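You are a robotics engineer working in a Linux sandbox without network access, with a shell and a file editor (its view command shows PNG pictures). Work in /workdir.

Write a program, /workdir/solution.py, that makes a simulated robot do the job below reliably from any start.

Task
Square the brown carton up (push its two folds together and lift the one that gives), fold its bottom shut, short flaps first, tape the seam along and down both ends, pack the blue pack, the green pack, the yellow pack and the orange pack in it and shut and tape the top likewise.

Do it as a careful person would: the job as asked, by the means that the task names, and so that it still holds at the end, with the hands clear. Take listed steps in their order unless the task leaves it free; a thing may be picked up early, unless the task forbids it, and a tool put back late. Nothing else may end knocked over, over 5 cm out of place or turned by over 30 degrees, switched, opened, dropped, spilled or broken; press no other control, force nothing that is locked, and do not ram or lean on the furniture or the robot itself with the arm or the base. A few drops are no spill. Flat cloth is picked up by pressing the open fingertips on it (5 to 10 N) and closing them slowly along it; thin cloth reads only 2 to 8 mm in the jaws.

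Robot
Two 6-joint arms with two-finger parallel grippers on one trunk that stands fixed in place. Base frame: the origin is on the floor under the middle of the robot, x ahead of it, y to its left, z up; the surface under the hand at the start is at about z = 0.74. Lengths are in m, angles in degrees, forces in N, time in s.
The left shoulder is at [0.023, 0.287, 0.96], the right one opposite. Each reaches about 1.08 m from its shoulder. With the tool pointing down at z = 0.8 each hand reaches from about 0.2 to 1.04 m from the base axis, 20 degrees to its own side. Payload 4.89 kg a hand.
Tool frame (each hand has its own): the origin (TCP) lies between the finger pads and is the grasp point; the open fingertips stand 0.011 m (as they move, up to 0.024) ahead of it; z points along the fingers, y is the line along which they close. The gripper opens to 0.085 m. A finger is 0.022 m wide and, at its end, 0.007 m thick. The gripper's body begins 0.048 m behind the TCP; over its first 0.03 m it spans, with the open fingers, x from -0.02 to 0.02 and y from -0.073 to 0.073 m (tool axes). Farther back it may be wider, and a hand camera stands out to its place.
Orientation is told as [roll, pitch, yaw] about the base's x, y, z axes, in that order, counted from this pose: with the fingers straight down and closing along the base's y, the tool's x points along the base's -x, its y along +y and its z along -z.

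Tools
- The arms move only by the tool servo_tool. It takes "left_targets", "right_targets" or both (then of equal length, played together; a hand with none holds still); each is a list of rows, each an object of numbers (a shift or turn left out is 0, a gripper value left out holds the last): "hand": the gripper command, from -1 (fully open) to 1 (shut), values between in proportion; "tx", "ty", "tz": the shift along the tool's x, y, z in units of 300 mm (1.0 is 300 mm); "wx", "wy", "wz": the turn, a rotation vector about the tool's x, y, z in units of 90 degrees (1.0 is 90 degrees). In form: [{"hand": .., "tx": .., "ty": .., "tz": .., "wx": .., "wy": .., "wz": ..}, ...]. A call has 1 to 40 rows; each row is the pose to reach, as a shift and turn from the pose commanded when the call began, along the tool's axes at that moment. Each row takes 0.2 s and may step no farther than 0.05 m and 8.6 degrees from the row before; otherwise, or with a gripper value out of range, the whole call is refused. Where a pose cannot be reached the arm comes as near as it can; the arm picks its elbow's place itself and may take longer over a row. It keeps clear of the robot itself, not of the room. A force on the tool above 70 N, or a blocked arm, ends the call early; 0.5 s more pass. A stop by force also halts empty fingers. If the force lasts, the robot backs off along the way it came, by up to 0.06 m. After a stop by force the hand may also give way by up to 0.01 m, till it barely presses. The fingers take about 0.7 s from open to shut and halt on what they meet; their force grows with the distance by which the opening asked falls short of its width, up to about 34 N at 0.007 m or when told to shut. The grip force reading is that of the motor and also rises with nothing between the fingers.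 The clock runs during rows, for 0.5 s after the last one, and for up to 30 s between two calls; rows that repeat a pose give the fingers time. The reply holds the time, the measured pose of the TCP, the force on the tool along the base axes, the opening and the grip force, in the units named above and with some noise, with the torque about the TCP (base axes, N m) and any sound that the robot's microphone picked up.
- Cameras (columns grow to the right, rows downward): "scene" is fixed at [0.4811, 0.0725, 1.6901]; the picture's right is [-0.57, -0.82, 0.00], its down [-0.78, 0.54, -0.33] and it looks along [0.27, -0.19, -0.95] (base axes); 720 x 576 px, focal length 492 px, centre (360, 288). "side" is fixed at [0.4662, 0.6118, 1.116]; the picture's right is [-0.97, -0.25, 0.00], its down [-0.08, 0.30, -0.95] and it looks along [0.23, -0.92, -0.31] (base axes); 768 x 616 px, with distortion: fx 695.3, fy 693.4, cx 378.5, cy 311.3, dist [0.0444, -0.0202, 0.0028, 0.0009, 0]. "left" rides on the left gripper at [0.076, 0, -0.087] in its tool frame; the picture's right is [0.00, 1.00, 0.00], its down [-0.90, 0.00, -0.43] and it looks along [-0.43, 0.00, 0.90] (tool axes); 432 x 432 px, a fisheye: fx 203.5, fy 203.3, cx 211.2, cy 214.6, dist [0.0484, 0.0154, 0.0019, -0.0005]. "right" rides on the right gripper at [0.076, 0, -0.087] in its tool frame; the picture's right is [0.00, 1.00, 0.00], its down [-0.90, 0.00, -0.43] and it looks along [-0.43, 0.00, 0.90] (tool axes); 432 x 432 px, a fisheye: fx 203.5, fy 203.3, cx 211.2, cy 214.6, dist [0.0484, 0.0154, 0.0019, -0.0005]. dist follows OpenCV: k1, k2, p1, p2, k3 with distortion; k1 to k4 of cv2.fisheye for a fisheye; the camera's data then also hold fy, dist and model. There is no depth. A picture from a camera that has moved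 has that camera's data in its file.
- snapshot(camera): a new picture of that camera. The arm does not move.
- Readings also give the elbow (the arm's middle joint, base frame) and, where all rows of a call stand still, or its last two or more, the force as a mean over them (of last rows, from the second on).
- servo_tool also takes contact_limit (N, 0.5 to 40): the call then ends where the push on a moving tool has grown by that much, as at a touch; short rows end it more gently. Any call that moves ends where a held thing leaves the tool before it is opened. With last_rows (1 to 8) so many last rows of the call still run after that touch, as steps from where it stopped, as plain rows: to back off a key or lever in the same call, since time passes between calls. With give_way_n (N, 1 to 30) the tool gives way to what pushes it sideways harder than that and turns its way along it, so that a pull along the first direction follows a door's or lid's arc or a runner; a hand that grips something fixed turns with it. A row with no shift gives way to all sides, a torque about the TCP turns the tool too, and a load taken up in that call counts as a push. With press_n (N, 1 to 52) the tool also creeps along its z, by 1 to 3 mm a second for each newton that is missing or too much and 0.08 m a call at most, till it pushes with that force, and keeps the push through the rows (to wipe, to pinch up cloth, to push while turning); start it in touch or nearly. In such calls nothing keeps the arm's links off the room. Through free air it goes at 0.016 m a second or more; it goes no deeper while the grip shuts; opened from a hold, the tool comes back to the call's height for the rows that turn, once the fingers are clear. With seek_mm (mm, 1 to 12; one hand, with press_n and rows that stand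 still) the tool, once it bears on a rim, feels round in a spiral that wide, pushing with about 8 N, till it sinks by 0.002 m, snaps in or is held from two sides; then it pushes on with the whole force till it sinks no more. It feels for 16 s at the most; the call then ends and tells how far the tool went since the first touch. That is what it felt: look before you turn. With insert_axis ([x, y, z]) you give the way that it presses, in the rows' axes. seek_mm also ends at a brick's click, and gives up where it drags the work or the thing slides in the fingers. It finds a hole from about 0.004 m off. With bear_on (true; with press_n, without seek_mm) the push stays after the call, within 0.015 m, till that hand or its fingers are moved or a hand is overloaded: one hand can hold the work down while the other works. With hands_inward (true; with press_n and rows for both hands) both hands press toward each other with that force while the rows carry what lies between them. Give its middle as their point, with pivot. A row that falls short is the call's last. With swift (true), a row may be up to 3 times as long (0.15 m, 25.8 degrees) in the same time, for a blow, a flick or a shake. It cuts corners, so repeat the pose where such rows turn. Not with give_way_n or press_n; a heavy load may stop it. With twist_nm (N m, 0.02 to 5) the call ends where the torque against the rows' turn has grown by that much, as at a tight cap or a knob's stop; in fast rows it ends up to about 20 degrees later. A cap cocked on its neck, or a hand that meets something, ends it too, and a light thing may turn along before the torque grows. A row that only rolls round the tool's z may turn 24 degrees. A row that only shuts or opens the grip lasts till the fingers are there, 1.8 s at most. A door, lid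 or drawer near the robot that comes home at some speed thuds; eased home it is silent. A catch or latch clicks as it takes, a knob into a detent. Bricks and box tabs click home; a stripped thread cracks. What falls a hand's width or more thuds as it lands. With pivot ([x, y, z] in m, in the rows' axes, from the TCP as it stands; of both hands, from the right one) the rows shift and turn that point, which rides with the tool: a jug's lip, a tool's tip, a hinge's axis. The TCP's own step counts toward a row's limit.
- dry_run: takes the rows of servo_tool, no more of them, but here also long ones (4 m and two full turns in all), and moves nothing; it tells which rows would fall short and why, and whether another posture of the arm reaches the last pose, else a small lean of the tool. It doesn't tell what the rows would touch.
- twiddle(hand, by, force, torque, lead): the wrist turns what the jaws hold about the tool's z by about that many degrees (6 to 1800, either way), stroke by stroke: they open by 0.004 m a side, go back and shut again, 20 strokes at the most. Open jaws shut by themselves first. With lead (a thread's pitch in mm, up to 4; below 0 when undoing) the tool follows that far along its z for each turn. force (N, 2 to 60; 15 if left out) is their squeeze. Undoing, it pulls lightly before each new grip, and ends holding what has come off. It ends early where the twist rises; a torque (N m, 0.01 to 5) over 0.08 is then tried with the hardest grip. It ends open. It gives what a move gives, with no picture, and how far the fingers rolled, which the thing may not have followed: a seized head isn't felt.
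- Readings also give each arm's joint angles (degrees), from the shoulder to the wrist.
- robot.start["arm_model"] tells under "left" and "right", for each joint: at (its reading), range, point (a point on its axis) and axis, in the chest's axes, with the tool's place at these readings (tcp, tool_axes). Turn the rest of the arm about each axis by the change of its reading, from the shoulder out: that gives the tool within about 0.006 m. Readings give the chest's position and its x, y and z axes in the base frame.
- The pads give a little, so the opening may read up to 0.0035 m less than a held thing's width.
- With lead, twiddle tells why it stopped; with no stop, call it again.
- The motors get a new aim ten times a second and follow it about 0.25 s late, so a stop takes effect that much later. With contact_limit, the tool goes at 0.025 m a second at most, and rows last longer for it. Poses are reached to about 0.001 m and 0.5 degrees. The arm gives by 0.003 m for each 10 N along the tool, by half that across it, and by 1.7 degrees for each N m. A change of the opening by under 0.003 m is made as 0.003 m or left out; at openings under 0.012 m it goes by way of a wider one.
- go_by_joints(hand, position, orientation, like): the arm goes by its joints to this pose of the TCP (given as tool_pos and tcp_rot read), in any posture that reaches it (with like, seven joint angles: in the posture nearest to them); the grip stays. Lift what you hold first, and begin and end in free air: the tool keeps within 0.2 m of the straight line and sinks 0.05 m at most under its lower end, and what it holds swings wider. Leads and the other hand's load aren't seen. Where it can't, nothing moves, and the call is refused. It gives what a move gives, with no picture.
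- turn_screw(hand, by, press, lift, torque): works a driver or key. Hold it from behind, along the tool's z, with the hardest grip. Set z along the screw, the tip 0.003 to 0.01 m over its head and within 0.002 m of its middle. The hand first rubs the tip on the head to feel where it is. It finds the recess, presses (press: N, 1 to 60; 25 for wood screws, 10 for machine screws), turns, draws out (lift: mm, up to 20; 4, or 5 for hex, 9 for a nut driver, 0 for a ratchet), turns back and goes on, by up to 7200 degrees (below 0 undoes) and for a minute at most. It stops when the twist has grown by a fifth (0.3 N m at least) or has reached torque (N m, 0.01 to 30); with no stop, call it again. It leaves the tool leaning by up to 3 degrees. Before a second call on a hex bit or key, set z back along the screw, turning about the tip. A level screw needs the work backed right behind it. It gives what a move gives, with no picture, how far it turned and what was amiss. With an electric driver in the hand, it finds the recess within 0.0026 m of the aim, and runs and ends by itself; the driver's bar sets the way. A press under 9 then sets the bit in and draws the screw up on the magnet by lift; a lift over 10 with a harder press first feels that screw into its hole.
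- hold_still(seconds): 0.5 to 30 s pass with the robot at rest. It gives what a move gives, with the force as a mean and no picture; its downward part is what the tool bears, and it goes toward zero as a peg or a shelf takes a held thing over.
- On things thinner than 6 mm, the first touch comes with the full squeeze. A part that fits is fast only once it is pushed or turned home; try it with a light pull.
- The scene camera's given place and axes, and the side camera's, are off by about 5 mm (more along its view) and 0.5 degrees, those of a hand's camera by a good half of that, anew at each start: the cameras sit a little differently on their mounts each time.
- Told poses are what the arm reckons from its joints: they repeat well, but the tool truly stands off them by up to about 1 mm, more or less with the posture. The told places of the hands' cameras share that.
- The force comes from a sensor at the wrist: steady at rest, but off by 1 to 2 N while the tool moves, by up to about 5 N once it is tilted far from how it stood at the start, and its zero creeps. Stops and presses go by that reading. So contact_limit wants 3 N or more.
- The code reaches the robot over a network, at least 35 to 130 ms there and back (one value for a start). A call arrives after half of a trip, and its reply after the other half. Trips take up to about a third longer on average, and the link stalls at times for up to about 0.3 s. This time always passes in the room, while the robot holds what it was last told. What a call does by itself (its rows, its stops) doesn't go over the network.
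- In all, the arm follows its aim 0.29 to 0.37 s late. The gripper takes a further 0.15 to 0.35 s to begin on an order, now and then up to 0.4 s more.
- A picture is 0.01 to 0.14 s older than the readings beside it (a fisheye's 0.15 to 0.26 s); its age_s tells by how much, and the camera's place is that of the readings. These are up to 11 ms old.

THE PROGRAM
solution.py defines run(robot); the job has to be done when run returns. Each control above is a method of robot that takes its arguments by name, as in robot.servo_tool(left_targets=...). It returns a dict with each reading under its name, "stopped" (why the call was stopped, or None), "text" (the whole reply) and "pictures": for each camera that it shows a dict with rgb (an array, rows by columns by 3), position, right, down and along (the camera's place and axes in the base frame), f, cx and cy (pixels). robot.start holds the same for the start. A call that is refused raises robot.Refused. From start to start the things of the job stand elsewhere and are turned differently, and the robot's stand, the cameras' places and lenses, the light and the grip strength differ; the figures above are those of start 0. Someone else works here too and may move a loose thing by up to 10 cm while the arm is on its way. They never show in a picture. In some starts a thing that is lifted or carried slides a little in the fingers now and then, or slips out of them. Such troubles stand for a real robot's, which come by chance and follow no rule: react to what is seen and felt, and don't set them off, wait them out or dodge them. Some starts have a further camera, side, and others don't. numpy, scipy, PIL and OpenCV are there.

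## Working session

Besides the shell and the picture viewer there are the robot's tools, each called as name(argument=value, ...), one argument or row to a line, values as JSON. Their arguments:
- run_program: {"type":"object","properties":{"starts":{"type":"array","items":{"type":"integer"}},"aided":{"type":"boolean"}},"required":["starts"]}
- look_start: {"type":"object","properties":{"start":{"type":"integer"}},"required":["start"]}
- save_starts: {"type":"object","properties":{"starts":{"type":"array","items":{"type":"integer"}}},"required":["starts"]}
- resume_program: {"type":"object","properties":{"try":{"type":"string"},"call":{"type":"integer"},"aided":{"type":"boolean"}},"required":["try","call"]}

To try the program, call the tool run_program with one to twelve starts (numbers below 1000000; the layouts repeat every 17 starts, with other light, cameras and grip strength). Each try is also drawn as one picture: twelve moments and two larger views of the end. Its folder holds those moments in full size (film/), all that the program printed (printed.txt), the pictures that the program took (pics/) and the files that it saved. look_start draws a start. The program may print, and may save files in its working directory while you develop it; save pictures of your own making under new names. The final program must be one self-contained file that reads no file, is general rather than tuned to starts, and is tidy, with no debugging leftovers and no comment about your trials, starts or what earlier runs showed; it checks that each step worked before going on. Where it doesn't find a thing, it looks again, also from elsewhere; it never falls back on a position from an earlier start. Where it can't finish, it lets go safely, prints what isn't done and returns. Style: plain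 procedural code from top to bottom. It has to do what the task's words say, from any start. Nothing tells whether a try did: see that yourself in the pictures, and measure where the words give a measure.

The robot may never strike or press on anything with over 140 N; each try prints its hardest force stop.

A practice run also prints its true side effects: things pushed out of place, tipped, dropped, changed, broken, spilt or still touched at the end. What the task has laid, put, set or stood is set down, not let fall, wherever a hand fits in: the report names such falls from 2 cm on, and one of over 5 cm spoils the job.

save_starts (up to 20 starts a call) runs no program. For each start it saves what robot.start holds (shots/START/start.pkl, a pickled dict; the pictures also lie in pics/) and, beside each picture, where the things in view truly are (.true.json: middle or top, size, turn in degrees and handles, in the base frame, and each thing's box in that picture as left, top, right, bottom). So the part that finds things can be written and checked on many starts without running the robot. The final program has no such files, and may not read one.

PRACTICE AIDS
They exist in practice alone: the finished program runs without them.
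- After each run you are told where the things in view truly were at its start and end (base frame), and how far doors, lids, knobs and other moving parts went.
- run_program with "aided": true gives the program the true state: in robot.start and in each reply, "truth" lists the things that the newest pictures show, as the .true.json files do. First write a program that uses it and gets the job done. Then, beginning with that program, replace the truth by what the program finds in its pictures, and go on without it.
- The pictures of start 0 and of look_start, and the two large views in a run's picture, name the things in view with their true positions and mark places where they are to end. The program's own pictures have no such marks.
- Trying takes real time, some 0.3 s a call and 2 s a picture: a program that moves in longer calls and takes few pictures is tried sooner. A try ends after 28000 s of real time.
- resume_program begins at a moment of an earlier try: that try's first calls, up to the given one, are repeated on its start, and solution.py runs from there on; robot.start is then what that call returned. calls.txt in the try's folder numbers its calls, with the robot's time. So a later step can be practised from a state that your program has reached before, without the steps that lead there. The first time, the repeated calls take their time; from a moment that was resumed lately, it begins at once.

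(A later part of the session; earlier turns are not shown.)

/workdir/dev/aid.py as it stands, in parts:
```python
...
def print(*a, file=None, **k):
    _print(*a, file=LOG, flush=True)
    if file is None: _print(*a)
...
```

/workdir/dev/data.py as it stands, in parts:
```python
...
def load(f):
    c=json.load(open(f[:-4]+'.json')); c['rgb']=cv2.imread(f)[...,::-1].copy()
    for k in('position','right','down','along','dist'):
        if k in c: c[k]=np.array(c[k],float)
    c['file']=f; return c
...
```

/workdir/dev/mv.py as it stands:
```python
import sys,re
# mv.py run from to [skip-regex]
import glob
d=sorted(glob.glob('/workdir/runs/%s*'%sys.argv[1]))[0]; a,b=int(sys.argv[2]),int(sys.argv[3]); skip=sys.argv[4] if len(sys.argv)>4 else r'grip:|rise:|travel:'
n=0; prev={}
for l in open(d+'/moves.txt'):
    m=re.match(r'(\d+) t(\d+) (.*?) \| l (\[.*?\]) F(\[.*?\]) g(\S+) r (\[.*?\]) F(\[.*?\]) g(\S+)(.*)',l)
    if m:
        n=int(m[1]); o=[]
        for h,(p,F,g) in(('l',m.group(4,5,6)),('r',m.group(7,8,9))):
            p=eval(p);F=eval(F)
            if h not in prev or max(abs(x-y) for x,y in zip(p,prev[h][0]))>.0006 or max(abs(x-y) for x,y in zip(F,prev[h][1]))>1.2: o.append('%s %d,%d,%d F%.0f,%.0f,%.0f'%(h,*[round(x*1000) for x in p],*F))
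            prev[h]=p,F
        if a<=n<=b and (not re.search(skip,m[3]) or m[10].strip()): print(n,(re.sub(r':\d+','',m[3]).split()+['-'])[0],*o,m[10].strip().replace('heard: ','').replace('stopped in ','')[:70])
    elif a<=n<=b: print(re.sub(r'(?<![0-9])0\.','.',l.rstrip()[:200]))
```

run_program(
  starts=[11,10,13,14,15,16],
  aided=true,
)

```text
start 11: the program ran to its end; ended at 902 s after 420 calls; force stops 0; side effects: none; picture: runs/043_start11/film.png
truly, at the start (base frame, m): brown carton middle [0.769, -0.21, 0.742], turned -101.0 degrees; blue pack middle [0.629, -0.029, 0.757], turned -148.0 degrees; brown carton inside top [0.728, -0.202, 0.818], turned -101.0 degrees; green pack middle [0.636, 0.111, 0.755], turned -91.0 degrees; yellow pack middle [0.835, 0.087, 0.753], turned -82.0 degrees; orange pack middle [0.77, -0.042, 0.754], turned -166.0 degrees; brown carton back bottom flap middle [0.656, -0.341, 0.751], turned to 0.0 degrees (shut 90.0, open 0.0); brown carton right bottom flap middle [0.654, -0.372, 0.744], turned to -0.0 degrees (shut 90.0, open 0.0); brown carton back wall middle [0.741, -0.357, 0.751], turned to 178.0 degrees (shut 90.0, open 0.0); brown carton front bottom flap middle [0.684, -0.194, 0.742], turned to 0.0 degrees (shut 90.0, open 0.0); brown carton left bottom flap middle [0.694, -0.165, 0.748], turned to 0.0 degrees (shut 90.0, open 0.0); brown carton back top flap middle [0.826, -0.374, 0.751], turned to 0.0 degrees (shut 90.0, open 0.0); brown carton left wall middle [0.775, -0.181, 0.748], turned to 2.0 degrees (shut 90.0, open 0.0); red tape gun middle [0.812, -0.602, 0.769], turned 8.0 degrees; brown carton front top flap middle [0.854, -0.226, 0.742], turned to 0.0 degrees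 (shut 90.0, open 0.0); brown carton left top flap middle [0.856, -0.196, 0.748], turned to 0.0 degrees (shut 90.0, open 0.0)
truly, at the end (base frame, m): brown carton middle [0.765, -0.191, 0.79], turned -46.0 degrees; blue pack middle [0.675, -0.208, 0.764], turned -47.0 degrees; brown carton inside top [0.71, -0.244, 0.748], turned -46.0 degrees; green pack middle [0.746, -0.286, 0.762], turned 133.0 degrees; yellow pack middle [0.747, -0.286, 0.79], turned 133.0 degrees; orange pack middle [0.675, -0.209, 0.795], turned -47.0 degrees; brown carton back top flap middle [0.684, -0.273, 0.838], turned to 90.1 degrees (shut 90.0, open 0.0); brown carton back wall middle [0.656, -0.299, 0.79], turned to 90.8 degrees (shut 90.0, open 0.0)
truly, parts that move: brown carton back bottom flap turns from 90 (shut) to 0 (open) degrees: 0 at the start, 0 to 90.5 on the way, 90 at the end; brown carton right bottom flap turns from 90 (shut) to 0 (open) degrees: -0 at the start, -0 to 94.6 on the way, 89.7 at the end; brown carton back wall turns from 90 (shut) to 0 (open) degrees: 178 at the start, 45 to 178 on the way, 90.8 at the end; brown carton front bottom flap turns from 90 (shut) to 0 (open) degrees: 0 at the start, 0 to 90.3 on the way, 90 at the end; brown carton left bottom flap turns from 90 (shut) to 0 (open) degrees: 0 at the start, 0 to 93.6 on the way, 89.7 at the end; brown carton back top flap turns from 90 (shut) to 0 (open) degrees: 0 at the start, 0 to 90.3 on the way, 90.1 at the end; brown carton left wall turns from 90 (shut) to 0 (open) degrees: 2 at the start, 2 to 135.1 on the way, 89.1 at the end; brown carton front top flap turns from 90 (shut) to 0 (open) degrees: 0 at the start, 0 to 90.4 on the way, 90.3 at the end
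The carton is packed, shut and taped.

start 10: the program ran to its end; ended at 996 s after 459 calls; force stops 0; side effects: none; picture: runs/043_start10/film.png
truly, at the start (base frame, m): brown carton middle [0.827, -0.314, 0.742], turned -66.0 degrees; blue pack middle [0.8, -0.103, 0.757], turned -9.0 degrees; brown carton inside top [0.788, -0.331, 0.818], turned -66.0 degrees; green pack middle [0.933, -0.106, 0.755], turned -156.0 degrees; yellow pack middle [0.885, 0.009, 0.753], turned 160.0 degrees; orange pack middle [0.776, -0.011, 0.754], turned 52.0 degrees; brown carton back bottom flap middle [0.808, -0.486, 0.751], turned to 0.0 degrees (shut 90.0, open 0.0); brown carton right bottom flap middle [0.824, -0.512, 0.744], turned to -0.0 degrees (shut 90.0, open 0.0); brown carton front bottom flap middle [0.748, -0.349, 0.742], turned to 0.0 degrees (shut 90.0, open 0.0); brown carton left bottom flap middle [0.739, -0.32, 0.748], turned to 0.0 degrees (shut 90.0, open 0.0); brown carton back wall middle [0.887, -0.451, 0.751], turned to 178.0 degrees (shut 90.0, open 0.0); brown carton right wall middle [0.899, -0.479, 0.744], turned to 2.0 degrees (shut 90.0, open 0.0); brown carton left wall middle [0.814, -0.286, 0.748], turned to 2.0 degrees (shut 90.0, open 0.0); red tape gun middle [0.935, -0.642, 0.769], turned -6.0 degrees
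truly, at the end (base frame, m): brown carton middle [0.87, -0.255, 0.79], turned -45.0 degrees; blue pack middle [0.785, -0.281, 0.764], turned 136.0 degrees; brown carton inside top [0.816, -0.309, 0.748], turned -45.0 degrees; green pack middle [0.855, -0.345, 0.762], turned 137.0 degrees; yellow pack middle [0.856, -0.346, 0.79], turned 137.0 degrees; orange pack middle [0.787, -0.279, 0.795], turned 137.0 degrees
truly, parts that move: brown carton back bottom flap turns from 90 (shut) to 0 (open) degrees: 0 at the start, 0 to 90.4 on the way, 90 at the end; brown carton right bottom flap turns from 90 (shut) to 0 (open) degrees: -0 at the start, -0.1 to 94 on the way, 89.7 at the end; brown carton front bottom flap turns from 90 (shut) to 0 (open) degrees: 0 at the start, 0 to 90.3 on the way, 90 at the end; brown carton left bottom flap turns from 90 (shut) to 0 (open) degrees: 0 at the start, 0 to 93.8 on the way, 89.7 at the end; brown carton back wall turns from 90 (shut) to 0 (open) degrees: 178 at the start, 45 to 178 on the way, 92.5 at the end; brown carton right wall turns from 90 (shut) to 0 (open) degrees: 2 at the start, 2 to 135.1 on the way, 87.5 at the end; brown carton left wall turns from 90 (shut) to 0 (open) degrees: 2 at the start, 2 to 135.1 on the way, 87.5 at the end; brown carton left top flap turns from 90 (shut) to 0 (open) degrees: 0 at the start, 0 to 92.6 on the way, 89.8 at the end
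Trying to lay it on its side: a pose is out of reach.
The carton is packed, shut and taped.

start 13: the program ran to its end; ended at 904 s after 427 calls; force stops 0; side effects: none; picture: runs/043_start13/film.png
truly, at the start (base frame, m): blue pack middle [0.626, 0.149, 0.757], turned -49.0 degrees; brown carton inside top [0.684, -0.105, 0.818], turned -90.0 degrees; green pack middle [0.889, 0.072, 0.755], turned -158.0 degrees; yellow pack middle [0.805, 0.134, 0.753], turned 123.0 degrees; orange pack middle [0.726, 0.104, 0.754], turned 85.0 degrees; brown carton back bottom flap middle [0.64, -0.255, 0.751], turned to 0.0 degrees (shut 90.0, open 0.0); brown carton right bottom flap middle [0.644, -0.285, 0.744], turned to -0.0 degrees (shut 90.0, open 0.0); brown carton back wall middle [0.726, -0.255, 0.751], turned to 178.0 degrees (shut 90.0, open 0.0); brown carton right wall middle [0.726, -0.285, 0.744], turned to 2.0 degrees (shut 90.0, open 0.0); brown carton front bottom flap middle [0.64, -0.105, 0.742], turned to 0.0 degrees (shut 90.0, open 0.0); brown carton left bottom flap middle [0.644, -0.075, 0.748], turned to 0.0 degrees (shut 90.0, open 0.0); brown carton back top flap middle [0.812, -0.255, 0.751], turned to 0.0 degrees (shut 90.0, open 0.0); brown carton right top flap middle [0.808, -0.285, 0.744], turned to -0.0 degrees (shut 90.0, open 0.0); brown carton left wall middle [0.726, -0.075, 0.748], turned to 2.0 degrees (shut 90.0, open 0.0); brown carton front top flap middle [0.812, -0.105, 0.742], turned to 0.0 degrees (shut 90.0, open 0.0); brown carton left top flap middle [0.808, -0.075, 0.748], turned to 0.0 degrees (shut 90.0, open 0.0)
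truly, at the end (base frame, m): brown carton middle [0.765, -0.06, 0.79], turned -46.0 degrees; blue pack middle [0.68, -0.082, 0.764], turned 134.0 degrees; brown carton inside top [0.71, -0.114, 0.748], turned -46.0 degrees; green pack middle [0.748, -0.151, 0.762], turned 135.0 degrees; yellow pack middle [0.746, -0.149, 0.79], turned 135.0 degrees; orange pack middle [0.682, -0.082, 0.795], turned -45.0 degrees
truly, parts that move: brown carton back bottom flap turns from 90 (shut) to 0 (open) degrees: 0 at the start, 0 to 90.5 on the way, 90 at the end; brown carton right bottom flap turns from 90 (shut) to 0 (open) degrees: -0 at the start, -0 to 94.4 on the way, 89.7 at the end; brown carton back wall turns from 90 (shut) to 0 (open) degrees: 178 at the start, 45 to 178 on the way, 91.1 at the end; brown carton right wall turns from 90 (shut) to 0 (open) degrees: 2 at the start, 2 to 135.1 on the way, 88.9 at the end; brown carton front bottom flap turns from 90 (shut) to 0 (open) degrees: 0 at the start, 0 to 90.3 on the way, 90 at the end; brown carton left bottom flap turns from 90 (shut) to 0 (open) degrees: 0 at the start, 0 to 93.9 on the way, 89.7 at the end; brown carton back top flap turns from 90 (shut) to 0 (open) degrees: 0 at the start, -0.6 to 90.3 on the way, 90.1 at the end; brown carton right top flap turns from 90 (shut) to 0 (open) degrees: -0 at the start, -0 to 92.6 on the way, 89.9 at the end
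Trying to pack the blue pack: the blue pack is not between the fingers.
The carton is packed, shut and taped.

start 14: the program ran to its end; ended at 903 s after 420 calls; force stops 0; side effects: none; picture: runs/043_start14/film.png
truly, at the start (base frame, m): brown carton middle [0.733, -0.145, 0.742], turned -71.0 degrees; blue pack middle [0.748, 0.202, 0.757], turned -4.0 degrees; brown carton inside top [0.693, -0.158, 0.818], turned -71.0 degrees; green pack middle [0.728, 0.121, 0.755], turned -163.0 degrees; yellow pack middle [0.925, 0.141, 0.753], turned 13.0 degrees; orange pack middle [0.645, 0.196, 0.754], turned -100.0 degrees; brown carton back bottom flap middle [0.7, -0.315, 0.751], turned to 0.0 degrees (shut 90.0, open 0.0); brown carton right bottom flap middle [0.714, -0.342, 0.744], turned to -0.0 degrees (shut 90.0, open 0.0); brown carton front bottom flap middle [0.652, -0.173, 0.742], turned to 0.0 degrees (shut 90.0, open 0.0); brown carton left bottom flap middle [0.646, -0.143, 0.748], turned to 0.0 degrees (shut 90.0, open 0.0); brown carton back wall middle [0.782, -0.287, 0.751], turned to 178.0 degrees (shut 90.0, open 0.0); brown carton right wall middle [0.792, -0.315, 0.744], turned to 2.0 degrees (shut 90.0, open 0.0); brown carton left wall middle [0.724, -0.116, 0.748], turned to 2.0 degrees (shut 90.0, open 0.0); brown carton back top flap middle [0.863, -0.259, 0.751], turned to 0.0 degrees (shut 90.0, open 0.0); brown carton right top flap middle [0.87, -0.288, 0.744], turned to -0.0 degrees (shut 90.0, open 0.0); red tape gun middle [0.82, -0.512, 0.769], turned 9.0 degrees
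truly, at the end (base frame, m): brown carton middle [0.773, -0.044, 0.79], turned -46.0 degrees; blue pack middle [0.686, -0.067, 0.764], turned 135.0 degrees; brown carton inside top [0.718, -0.098, 0.748], turned -46.0 degrees; green pack middle [0.756, -0.135, 0.762], turned 136.0 degrees; yellow pack middle [0.755, -0.136, 0.79], turned -45.0 degrees; orange pack middle [0.686, -0.067, 0.795], turned 135.0 degrees
truly, parts that move: brown carton back bottom flap turns from 90 (shut) to 0 (open) degrees: 0 at the start, 0 to 90.5 on the way, 90 at the end; brown carton right bottom flap turns from 90 (shut) to 0 (open) degrees: -0 at the start, -0 to 95.7 on the way, 89.7 at the end; brown carton front bottom flap turns from 90 (shut) to 0 (open) degrees: 0 at the start, 0 to 90.3 on the way, 90 at the end; brown carton left bottom flap turns from 90 (shut) to 0 (open) degrees: 0 at the start, 0 to 94.2 on the way, 89.7 at the end; brown carton back wall turns from 90 (shut) to 0 (open) degrees: 178 at the start, 45 to 178 on the way, 91.9 at the end; brown carton right wall turns from 90 (shut) to 0 (open) degrees: 2 at the start, 2 to 135.1 on the way, 88.1 at the end; brown carton left wall turns from 90 (shut) to 0 (open) degrees: 2 at the start, 2 to 135.1 on the way, 88.1 at the end; brown carton back top flap turns from 90 (shut) to 0 (open) degrees: 0 at the start, -1.1 to 90.3 on the way, 90 at the end
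The carton is packed, shut and taped.

start 15: the program ran to its end; ended at 629 s after 342 calls; force stops 0; side effects: none; picture: runs/043_start15/film.png
truly, at the start (base frame, m): blue pack middle [0.779, 0.026, 0.757], turned 110.0 degrees; brown carton inside top [0.78, -0.182, 0.818], turned -67.0 degrees; green pack middle [0.67, 0.143, 0.755], turned -121.0 degrees; yellow pack middle [0.682, -0.021, 0.753], turned -111.0 degrees; orange pack middle [0.838, 0.146, 0.754], turned 162.0 degrees; brown carton front bottom flap middle [0.739, -0.199, 0.742], turned to 0.0 degrees (shut 90.0, open 0.0); brown carton left bottom flap middle [0.731, -0.169, 0.748], turned to 0.0 degrees (shut 90.0, open 0.0); brown carton back bottom flap middle [0.796, -0.337, 0.751], turned to 0.0 degrees (shut 90.0, open 0.0); brown carton right bottom flap middle [0.812, -0.363, 0.744], turned to -0.0 degrees (shut 90.0, open 0.0); brown carton left wall middle [0.807, -0.138, 0.748], turned to 2.0 degrees (shut 90.0, open 0.0); brown carton back wall middle [0.876, -0.304, 0.751], turned to 178.0 degrees (shut 90.0, open 0.0); brown carton left top flap middle [0.883, -0.106, 0.748], turned to 0.0 degrees (shut 90.0, open 0.0); red tape gun middle [0.83, -0.553, 0.769], turned 21.0 degrees; brown carton front top flap middle [0.898, -0.132, 0.742], turned to 0.0 degrees (shut 90.0, open 0.0); brown carton back top flap middle [0.956, -0.271, 0.751], turned to 0.0 degrees (shut 90.0, open 0.0)
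truly, at the end (base frame, m): brown carton middle [0.663, -0.274, 0.864], turned -44.0 degrees; blue pack middle [0.779, 0.026, 0.757], turned 110.0 degrees; brown carton inside top [0.716, -0.219, 0.906], turned -44.0 degrees; green pack middle [0.67, 0.143, 0.755], turned -121.0 degrees; yellow pack middle [0.682, -0.021, 0.753], turned -111.0 degrees; orange pack middle [0.838, 0.146, 0.754], turned 162.0 degrees; brown carton front bottom flap middle [0.689, -0.246, 0.912], turned to 90.3 degrees (shut 90.0, open 0.0)
truly, parts that move: brown carton front bottom flap turns from 90 (shut) to 0 (open) degrees: 0 at the start, 0 to 90.3 on the way, 90.3 at the end; brown carton left bottom flap turns from 90 (shut) to 0 (open) degrees: 0 at the start, 0 to 92.7 on the way, 90 at the end; brown carton back bottom flap turns from 90 (shut) to 0 (open) degrees: 0 at the start, 0 to 90.4 on the way, 90.3 at the end; brown carton right bottom flap turns from 90 (shut) to 0 (open) degrees: -0 at the start, -0 to 93.1 on the way, 90 at the end; brown carton left wall turns from 90 (shut) to 0 (open) degrees: 2 at the start, 2 to 135.1 on the way, 87.7 at the end; brown carton back wall turns from 90 (shut) to 0 (open) degrees: 178 at the start, 45 to 178 on the way, 92.3 at the end; brown carton left top flap turns from 90 (shut) to 0 (open) degrees: 0 at the start, 0 to 0 on the way, 0 at the end; brown carton front top flap turns from 90 (shut) to 0 (open) degrees: 0 at the start, -0.5 to 5.4 on the way, 0.3 at the end
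Trying to shut and tape its bottom: the tape gun has slipped out of the fingers.
Trying to shut and tape its bottom: the tape gun is not to be seen.
Trying to shut and tape its bottom: the tape gun is not to be seen.
Trying to shut and tape its bottom: the tape gun is not to be seen.
Trying to shut and tape its bottom: the tape gun is not to be seen.
Not done: shut and tape its bottom; lay it on its side; stand it upright; set it ready for packing; pack the blue pack; pack the green pack; pack the yellow pack; pack the orange pack; shut and tape its top; take the hands clear.

start 16: the program ran to its end; ended at 941 s after 391 calls; force stops 0; side effects: none; picture: runs/043_start16/film.png
truly, at the start (base frame, m): blue pack middle [0.665, 0.065, 0.757], turned -115.0 degrees; brown carton inside top [0.745, -0.137, 0.818], turned -69.0 degrees; green pack middle [0.795, 0.107, 0.755], turned -18.0 degrees; yellow pack middle [0.938, 0.098, 0.753], turned 48.0 degrees; orange pack middle [0.743, 0.206, 0.754], turned 43.0 degrees; brown carton back bottom flap middle [0.758, -0.293, 0.751], turned to 0.0 degrees (shut 90.0, open 0.0); brown carton right bottom flap middle [0.772, -0.32, 0.744], turned to -0.0 degrees (shut 90.0, open 0.0); brown carton back wall middle [0.838, -0.262, 0.751], turned to 178.0 degrees (shut 90.0, open 0.0); brown carton right wall middle [0.849, -0.29, 0.744], turned to 2.0 degrees (shut 90.0, open 0.0); red tape gun middle [0.901, -0.504, 0.769], turned -1.0 degrees; brown carton front bottom flap middle [0.704, -0.153, 0.742], turned to 0.0 degrees (shut 90.0, open 0.0); brown carton left bottom flap middle [0.697, -0.124, 0.748], turned to 0.0 degrees (shut 90.0, open 0.0); brown carton right top flap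 middle [0.926, -0.26, 0.744], turned to -0.0 degrees (shut 90.0, open 0.0); brown carton back top flap middle [0.919, -0.231, 0.751], turned to 0.0 degrees (shut 90.0, open 0.0); brown carton left wall middle [0.774, -0.094, 0.748], turned to 2.0 degrees (shut 90.0, open 0.0); yellow lead middle [0.738, -0.71, 0.743]
truly, at the end (base frame, m): brown carton middle [0.774, -0.11, 0.79], turned -46.0 degrees; blue pack middle [0.692, -0.132, 0.764], turned -45.0 degrees; brown carton inside top [0.719, -0.163, 0.748], turned -46.0 degrees; green pack middle [0.755, -0.199, 0.762], turned -45.0 degrees; yellow pack middle [0.928, 0.105, 0.753], turned 49.0 degrees; orange pack middle [0.743, 0.206, 0.754], turned 43.0 degrees; brown carton back top flap middle [0.669, -0.221, 0.876], turned to 1.4 degrees (shut 90.0, open 0.0)
truly, parts that move: brown carton back bottom flap turns from 90 (shut) to 0 (open) degrees: 0 at the start, 0 to 90.4 on the way, 90 at the end; brown carton right bottom flap turns from 90 (shut) to 0 (open) degrees: -0 at the start, -0 to 93.4 on the way, 89.7 at the end; brown carton back wall turns from 90 (shut) to 0 (open) degrees: 178 at the start, 45 to 178 on the way, 92.5 at the end; brown carton right wall turns from 90 (shut) to 0 (open) degrees: 2 at the start, 2 to 135.1 on the way, 87.5 at the end; brown carton front bottom flap turns from 90 (shut) to 0 (open) degrees: 0 at the start, 0 to 90.3 on the way, 90 at the end; brown carton left bottom flap turns from 90 (shut) to 0 (open) degrees: 0 at the start, 0 to 93.3 on the way, 89.7 at the end; brown carton right top flap turns from 90 (shut) to 0 (open) degrees: -0 at the start, -0 to -0 on the way, -0 at the end; brown carton back top flap turns from 90 (shut) to 0 (open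) degrees: 0 at the start, -1.5 to 1.4 on the way, 1.4 at the end
Trying to pack the green pack: the green pack is not between the fingers.
Trying to pack the yellow pack: stopped in row 10 (left hand): the arm was blocked (forearm on something outside); the commanded pose is now the measured one.
Trying to pack the yellow pack: stopped in row 10 (left hand): the arm was blocked (forearm on something outside); the commanded pose is now the measured one.
Trying to pack the yellow pack: stopped in row 11 (left hand): the arm was blocked (forearm on something outside); the commanded pose is now the measured one.
Trying to pack the yellow pack: stopped in row 10 (left hand): the arm was blocked (forearm on something outside); the commanded pose is now the measured one.
Trying to pack the yellow pack: stopped in row 11 (left hand): the arm was blocked (forearm on something outside); the commanded pose is now the measured one.
Not done: pack the yellow pack; pack the orange pack; shut and tape its top; take the hands clear.
```

```bash
cd /workdir; python3 dev/mv.py 043_start15 108 175 'grip:|rise:' | sed 's/(array.*), [0-9]*)//' | cut -c1-150 | head -50
```

```text
108 roll r 820,-334,1077 F2,-2,-5 
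109 bear r 818,-331,1077 F3,-2,-5 rip
110 bear r 816,-330,1077 F5,-3,-5 
   >> 111 handle [ .2 -.4 10.2  4.6]  roller [119.   9.   2.]
112 roll l 646,-153,935 F1,0,16 r 741,-256,1132 F2,0,6 rip, rip, rip
113 bear r 742,-255,1133 F0,-1,3 rip
114 bear 
   >> 115 handle [-.  -.3 10.   4. ]  roller [81.  8. 61.]
116 roll r 714,-229,1132 F1,0,2 rip
   >> 117 handle [-.1 -.3 10.   4.2]  roller [52.  8. 61.]
118 roll r 685,-199,1129 F1,0,1 rip, rip
119 hold_beside l 638,-145,949 F0,-0,-1 r 685,-200,1129 F0,1,-2 row 4 (left hand): the held thing left the tool; the commanded pose is
120 hold_beside l 633,-139,966 F0,-0,-0 
122 hold_beside l 722,-134,952 F-0,-0,0 
123 hold_beside l 722,-134,940 F0,-0,1 
124 bear l 722,-134,937 F-1,-0,3 
125 bear l 722,-134,936 F0,2,9 
126 bear l 722,-134,936 F-0,2,12 
127 bear l 722,-133,936 F-1,0,14 
128 bear r 684,-199,1129 F-0,1,2 
   >> 129 handle [-.2 -.3 10.2  5.1]  roller [20.  8. 61.]
130 roll r 650,-166,1121 F1,0,3 rip, rip
131 bear 
132 bear r 650,-165,1122 F1,0,2 
   >> 133 handle [-.2 -.4  9.8  3.6]  roller [-8.  7. 62.]
134 roll r 612,-126,1111 F2,0,2 rip, rip
   >> 135 handle [-.2 -.4  9.8  3.4]  roller [-40.   9.  61.]
136 roll r 574,-90,1097 F0,1,1 rip
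   >> 137 handle [-.5 -.4  9.9  2.6]  roller [-71.   8.  61.]
138 roll r 540,-55,1083 F1,1,-0 rip, rip
   >> 139 handle [-.6 -.4  9.9  1.9]  roller [-102.    7.   62.]
140 roll r 511,-26,1048 F1,1,-5 
   >> 141 handle [.2 .4 9.6 2.4]  roller [-127.    8.   44.]
142 roll r 516,-30,1047 F-1,5,-6 
143 bear r 515,-31,1047 F-2,6,-4 rip
   >> 144 handle [.  .6 9.5 2.1]  roller [-122.   10.   41.]
145 roll r 516,-30,1015 F-1,5,-5 rip
   >> 146 handle [-.1  .6  9.8  2.8]  roller [-120.    9.   11.]
147 roll r 531,-45,1035 F-1,4,-5 
   >> 148 handle [.  .6 9.5 2.5]  roller [-121.    7.    8.]
149 roll r 541,-56,1047 F-2,3,-5 
   >> 150 handle [-.3  .5  9.7  2.5]  roller [-120.    9.    9.]
151 roll r 549,-64,1055 F-4,6,-3 snap
   >> 152 handle [-.1  .5  9.5  3.1]  roller [-123.    9.    9.]
153 roll r 530,-44,1058 F0,1,-5 
154 lay_strip r 529,-44,1159 F1,0,-5 
156 travel l 399,450,1098 F-0,-0,-0 
157 travel l 400,449,1098 F-0,-0,-0 r 776,-594,999 F0,1,-5 
   >> 158 handle [ .6  .5 10.   4.9]  roller [417. -40. 105.]
159 put_gun_back l 399,450,1098 F-1,0,-0 r 775,-593,864 F0,1,-0 row 7 (right hand): the held thing left the tool; the commanded pose i
```

View /workdir/runs/043_start15/film.png

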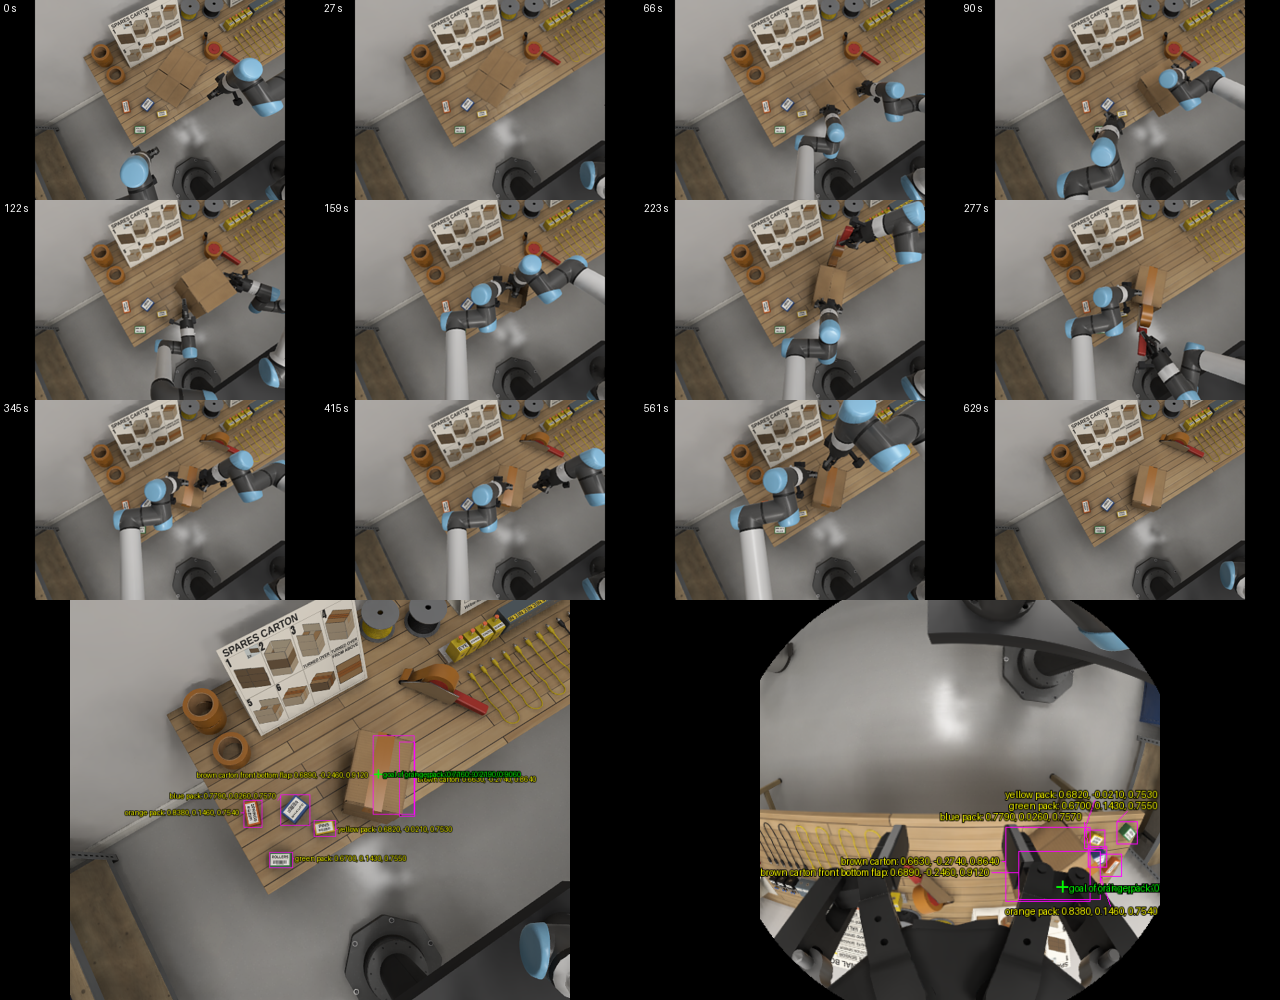

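```bash
cd /workdir && python3 dev/mv.py 043_start15 92 107 'XXX' | cut -c1-170; grep -E "^(158|159|160|161|162) |>> 1(58|6[0-9]) " runs/043_start15/moves.txt | sed 's/| l .* r \[/ r [/' | cut -c1-260; python3 - <<'EOF'
import pickle
L=pickle.load(open('/workdir/runs/043_start15/log.pkl','rb'))
seen=None
for e in L:
    t=e['truth'].get('red tape gun')
    if t and e['n']>156 and t!=seen: print(e['n'],t); seen=t
EOF
python3 dev/mv.py 043_start16 285 325 'grip:|rise:' | grep -v "blue\|green\|orange" | cut -c1-170
```

```text
92 travel r 876,-563,981 F0,0,-1 
   >> 93 gun (array([ .8304, -.5554]), 21) .4 -2.4 h.5
94 travel l 646,-153,935 F0,1,17 r 775,-595,1001 F1,0,-1 
95 come_down r 775,-595,832 F0,1,-1 
96 take_gun r 774,-595,773 F0,0,-0 
97 grip 
   >> 98 handle [-.3  .3  1.5  .7] (array([ 2.4,  2. , -.2]), 0) roller [415. -41. -95.]
99 take_gun r 775,-595,802 F0,1,-5 
100 rise r 776,-595,971 F0,1,-4 
   >> 101 handle [-.1  .3  7.9  4.3] (array([ 2.9,  2. , -3.5]), 4) roller [415. -39.  92.]
102 travel r 852,-366,1170 F0,0,-5 
   >> 103 handle [ .3 -.4 10.3  5.3] (array([  1.4,   .7, -11.9]), 98) roller [165.  30.  98.]
104 roll r 839,-350,1077 F0,1,-5 
   >> 105 handle [ .2 -.3 10.3  5.1] (array([  2.4,   .7, -11.8]), 92) roller [143.  11.   2.]
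106 roll r 836,-347,1077 F0,0,-5 
   >> 107 handle [ .2 -.3 10.2  4.8] (array([  2.1,   .6, -11.9]), 93) roller [138.  12.   2.]
   >> 158 handle [ 0.6  0.5 10.   4.9] (array([  3.3,   1.8, -11.4]), 7) roller [417. -40. 105.]
159 t301 put_gun_back:1087 shut_and_tape:1176 attempt:1373  r [0.7752, -0.5932, 0.8636] F[0.4, 0.8, -0.3] g0.0000 stopped in row 7 (right hand): the held thing left the tool; the commanded pose is now the
160 t303 put_gun_back:1087 shut_and_tape:1176 attempt:1373  r [0.775, -0.5946, 0.797] F[0.3, 1.0, -0.6] g0.0000 
161 t304 withdraw:1348 let_go:1361 attempt:1378  r [0.7573, -0.6018, 0.8217] F[0.2, 0.6, -0.1] g0.0000 
162 t307 withdraw:1349 let_go:1361 attempt:1378  r [0.7572, -0.6015, 1.0488] F[0.2, 1.1, -1.1] g0.0000 
   >> 165 carton bottom up 0.72 [ 0.7185 -0.2237] -44.6 | moved 2.8 2.0 h0.3 | err 2.0 -2.1 h0.3  {'backB': 90.2, 'rightB': 89.9, 'frontB': 90.2, 'leftB': 89.9, 'right wall': 87.8, 'frontT': 1.5}
   >> 165 tape 1.0
158 {'name': 'red tape gun', 'centre': [0.833, -0.553, 0.985], 'size': [0.307, 0.125, 0.058], 'yaw': 21.0, 'tilt': 7, 'foot_top_z': [0.936, 1.034], 'handles': [[0.752, -0.602, 0.997]]}
194 {'name': 'red tape gun', 'centre': [0.855, -0.611, 0.786], 'size': [0.307, 0.125, 0.058], 'yaw': 33.0, 'tilt': 90, 'foot_top_z': [0.706, 0.865], 'handles': [[0.779, -0.66, 0.758]]}
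285 set_down l 667,-371,798 F1,1,1 
286 set_down l 674,-374,806 F1,1,1 row 10 (left hand): the arm was blocked (forearm on something outside)
Trying to pack the yellow pack: stopped in row 10 (left hand): the arm was blocked (forearm on something outside); the commanded pose is now the measured one.
287 withdraw l 666,-366,838 F2,1,0 
288 withdraw l 647,-343,1050 F0,0,1 
289 travel l 909,112,991 F-2,0,-2 
290 set_down l 937,101,798 F-2,0,-1 
291 set_down l 937,102,770 F-2,0,2 row 10 (left hand): the force on the tool changed by as much as was as
293 set_down l 937,101,858 F-2,0,0 
295 travel l 399,448,1100 F0,0,1 r 401,-501,1101 F1,-0,-1 
296 travel l 883,120,1020 F0,1,1 
   >> 297 yellow .90 [.9387 .0988 .753 ]  4.7 .8 h-.0 ([.934, .098, .753], 0)
298 travel l 400,450,1099 F0,1,1 
300 travel l 910,109,998 F-2,-1,0 
301 come_down l 938,98,857 F-3,-0,1 
   >> 302 yellow .94 [.9328 .1005 .753 ]  -1.2 2.5 h-.0 ([.934, .098, .753], 0)
303 take_pack l 932,100,807 F-2,-0,1 
304 take_pack l 932,100,767 F-2,-0,1 
306 take_pack l 932,100,846 F-3,0,-1 
308 travel l 659,-360,989 F1,1,1 
309 set_down l 668,-371,797 F1,1,1 
310 set_down l 674,-374,807 F1,1,1 row 10 (left hand): the arm was blocked (forearm on something outside)
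Trying to pack the yellow pack: stopped in row 10 (left hand): the arm was blocked (forearm on something outside); the commanded pose is now the measured one.
311 withdraw l 665,-366,839 F1,1,1 
312 withdraw l 647,-343,1049 F1,1,1 
313 travel l 919,106,991 F-3,0,-0 
314 set_down l 933,100,798 F-3,1,-1 
315 set_down l 934,100,767 F-2,0,1 row 11 (left hand): the force on the tool changed by as much as was as
317 set_down l 932,101,858 F-2,1,-0 
319 travel l 400,449,1098 F0,1,1 
320 travel l 880,120,1024 F0,1,1 
   >> 321 yellow .88 [.9384 .1001 .753 ]  4.4 .1 h.6 ([.934, .1, .753], 0)
322 travel l 401,452,1098 F1,2,1 
324 travel l 910,111,1000 F-2,0,0 
325 come_down l 939,102,858 F-3,0,1 
   >> 326 yellow .94 [.9331 .1025 .753 ]  -.9 2.5 h-.0 ([.934, .1, .753], 0)
```

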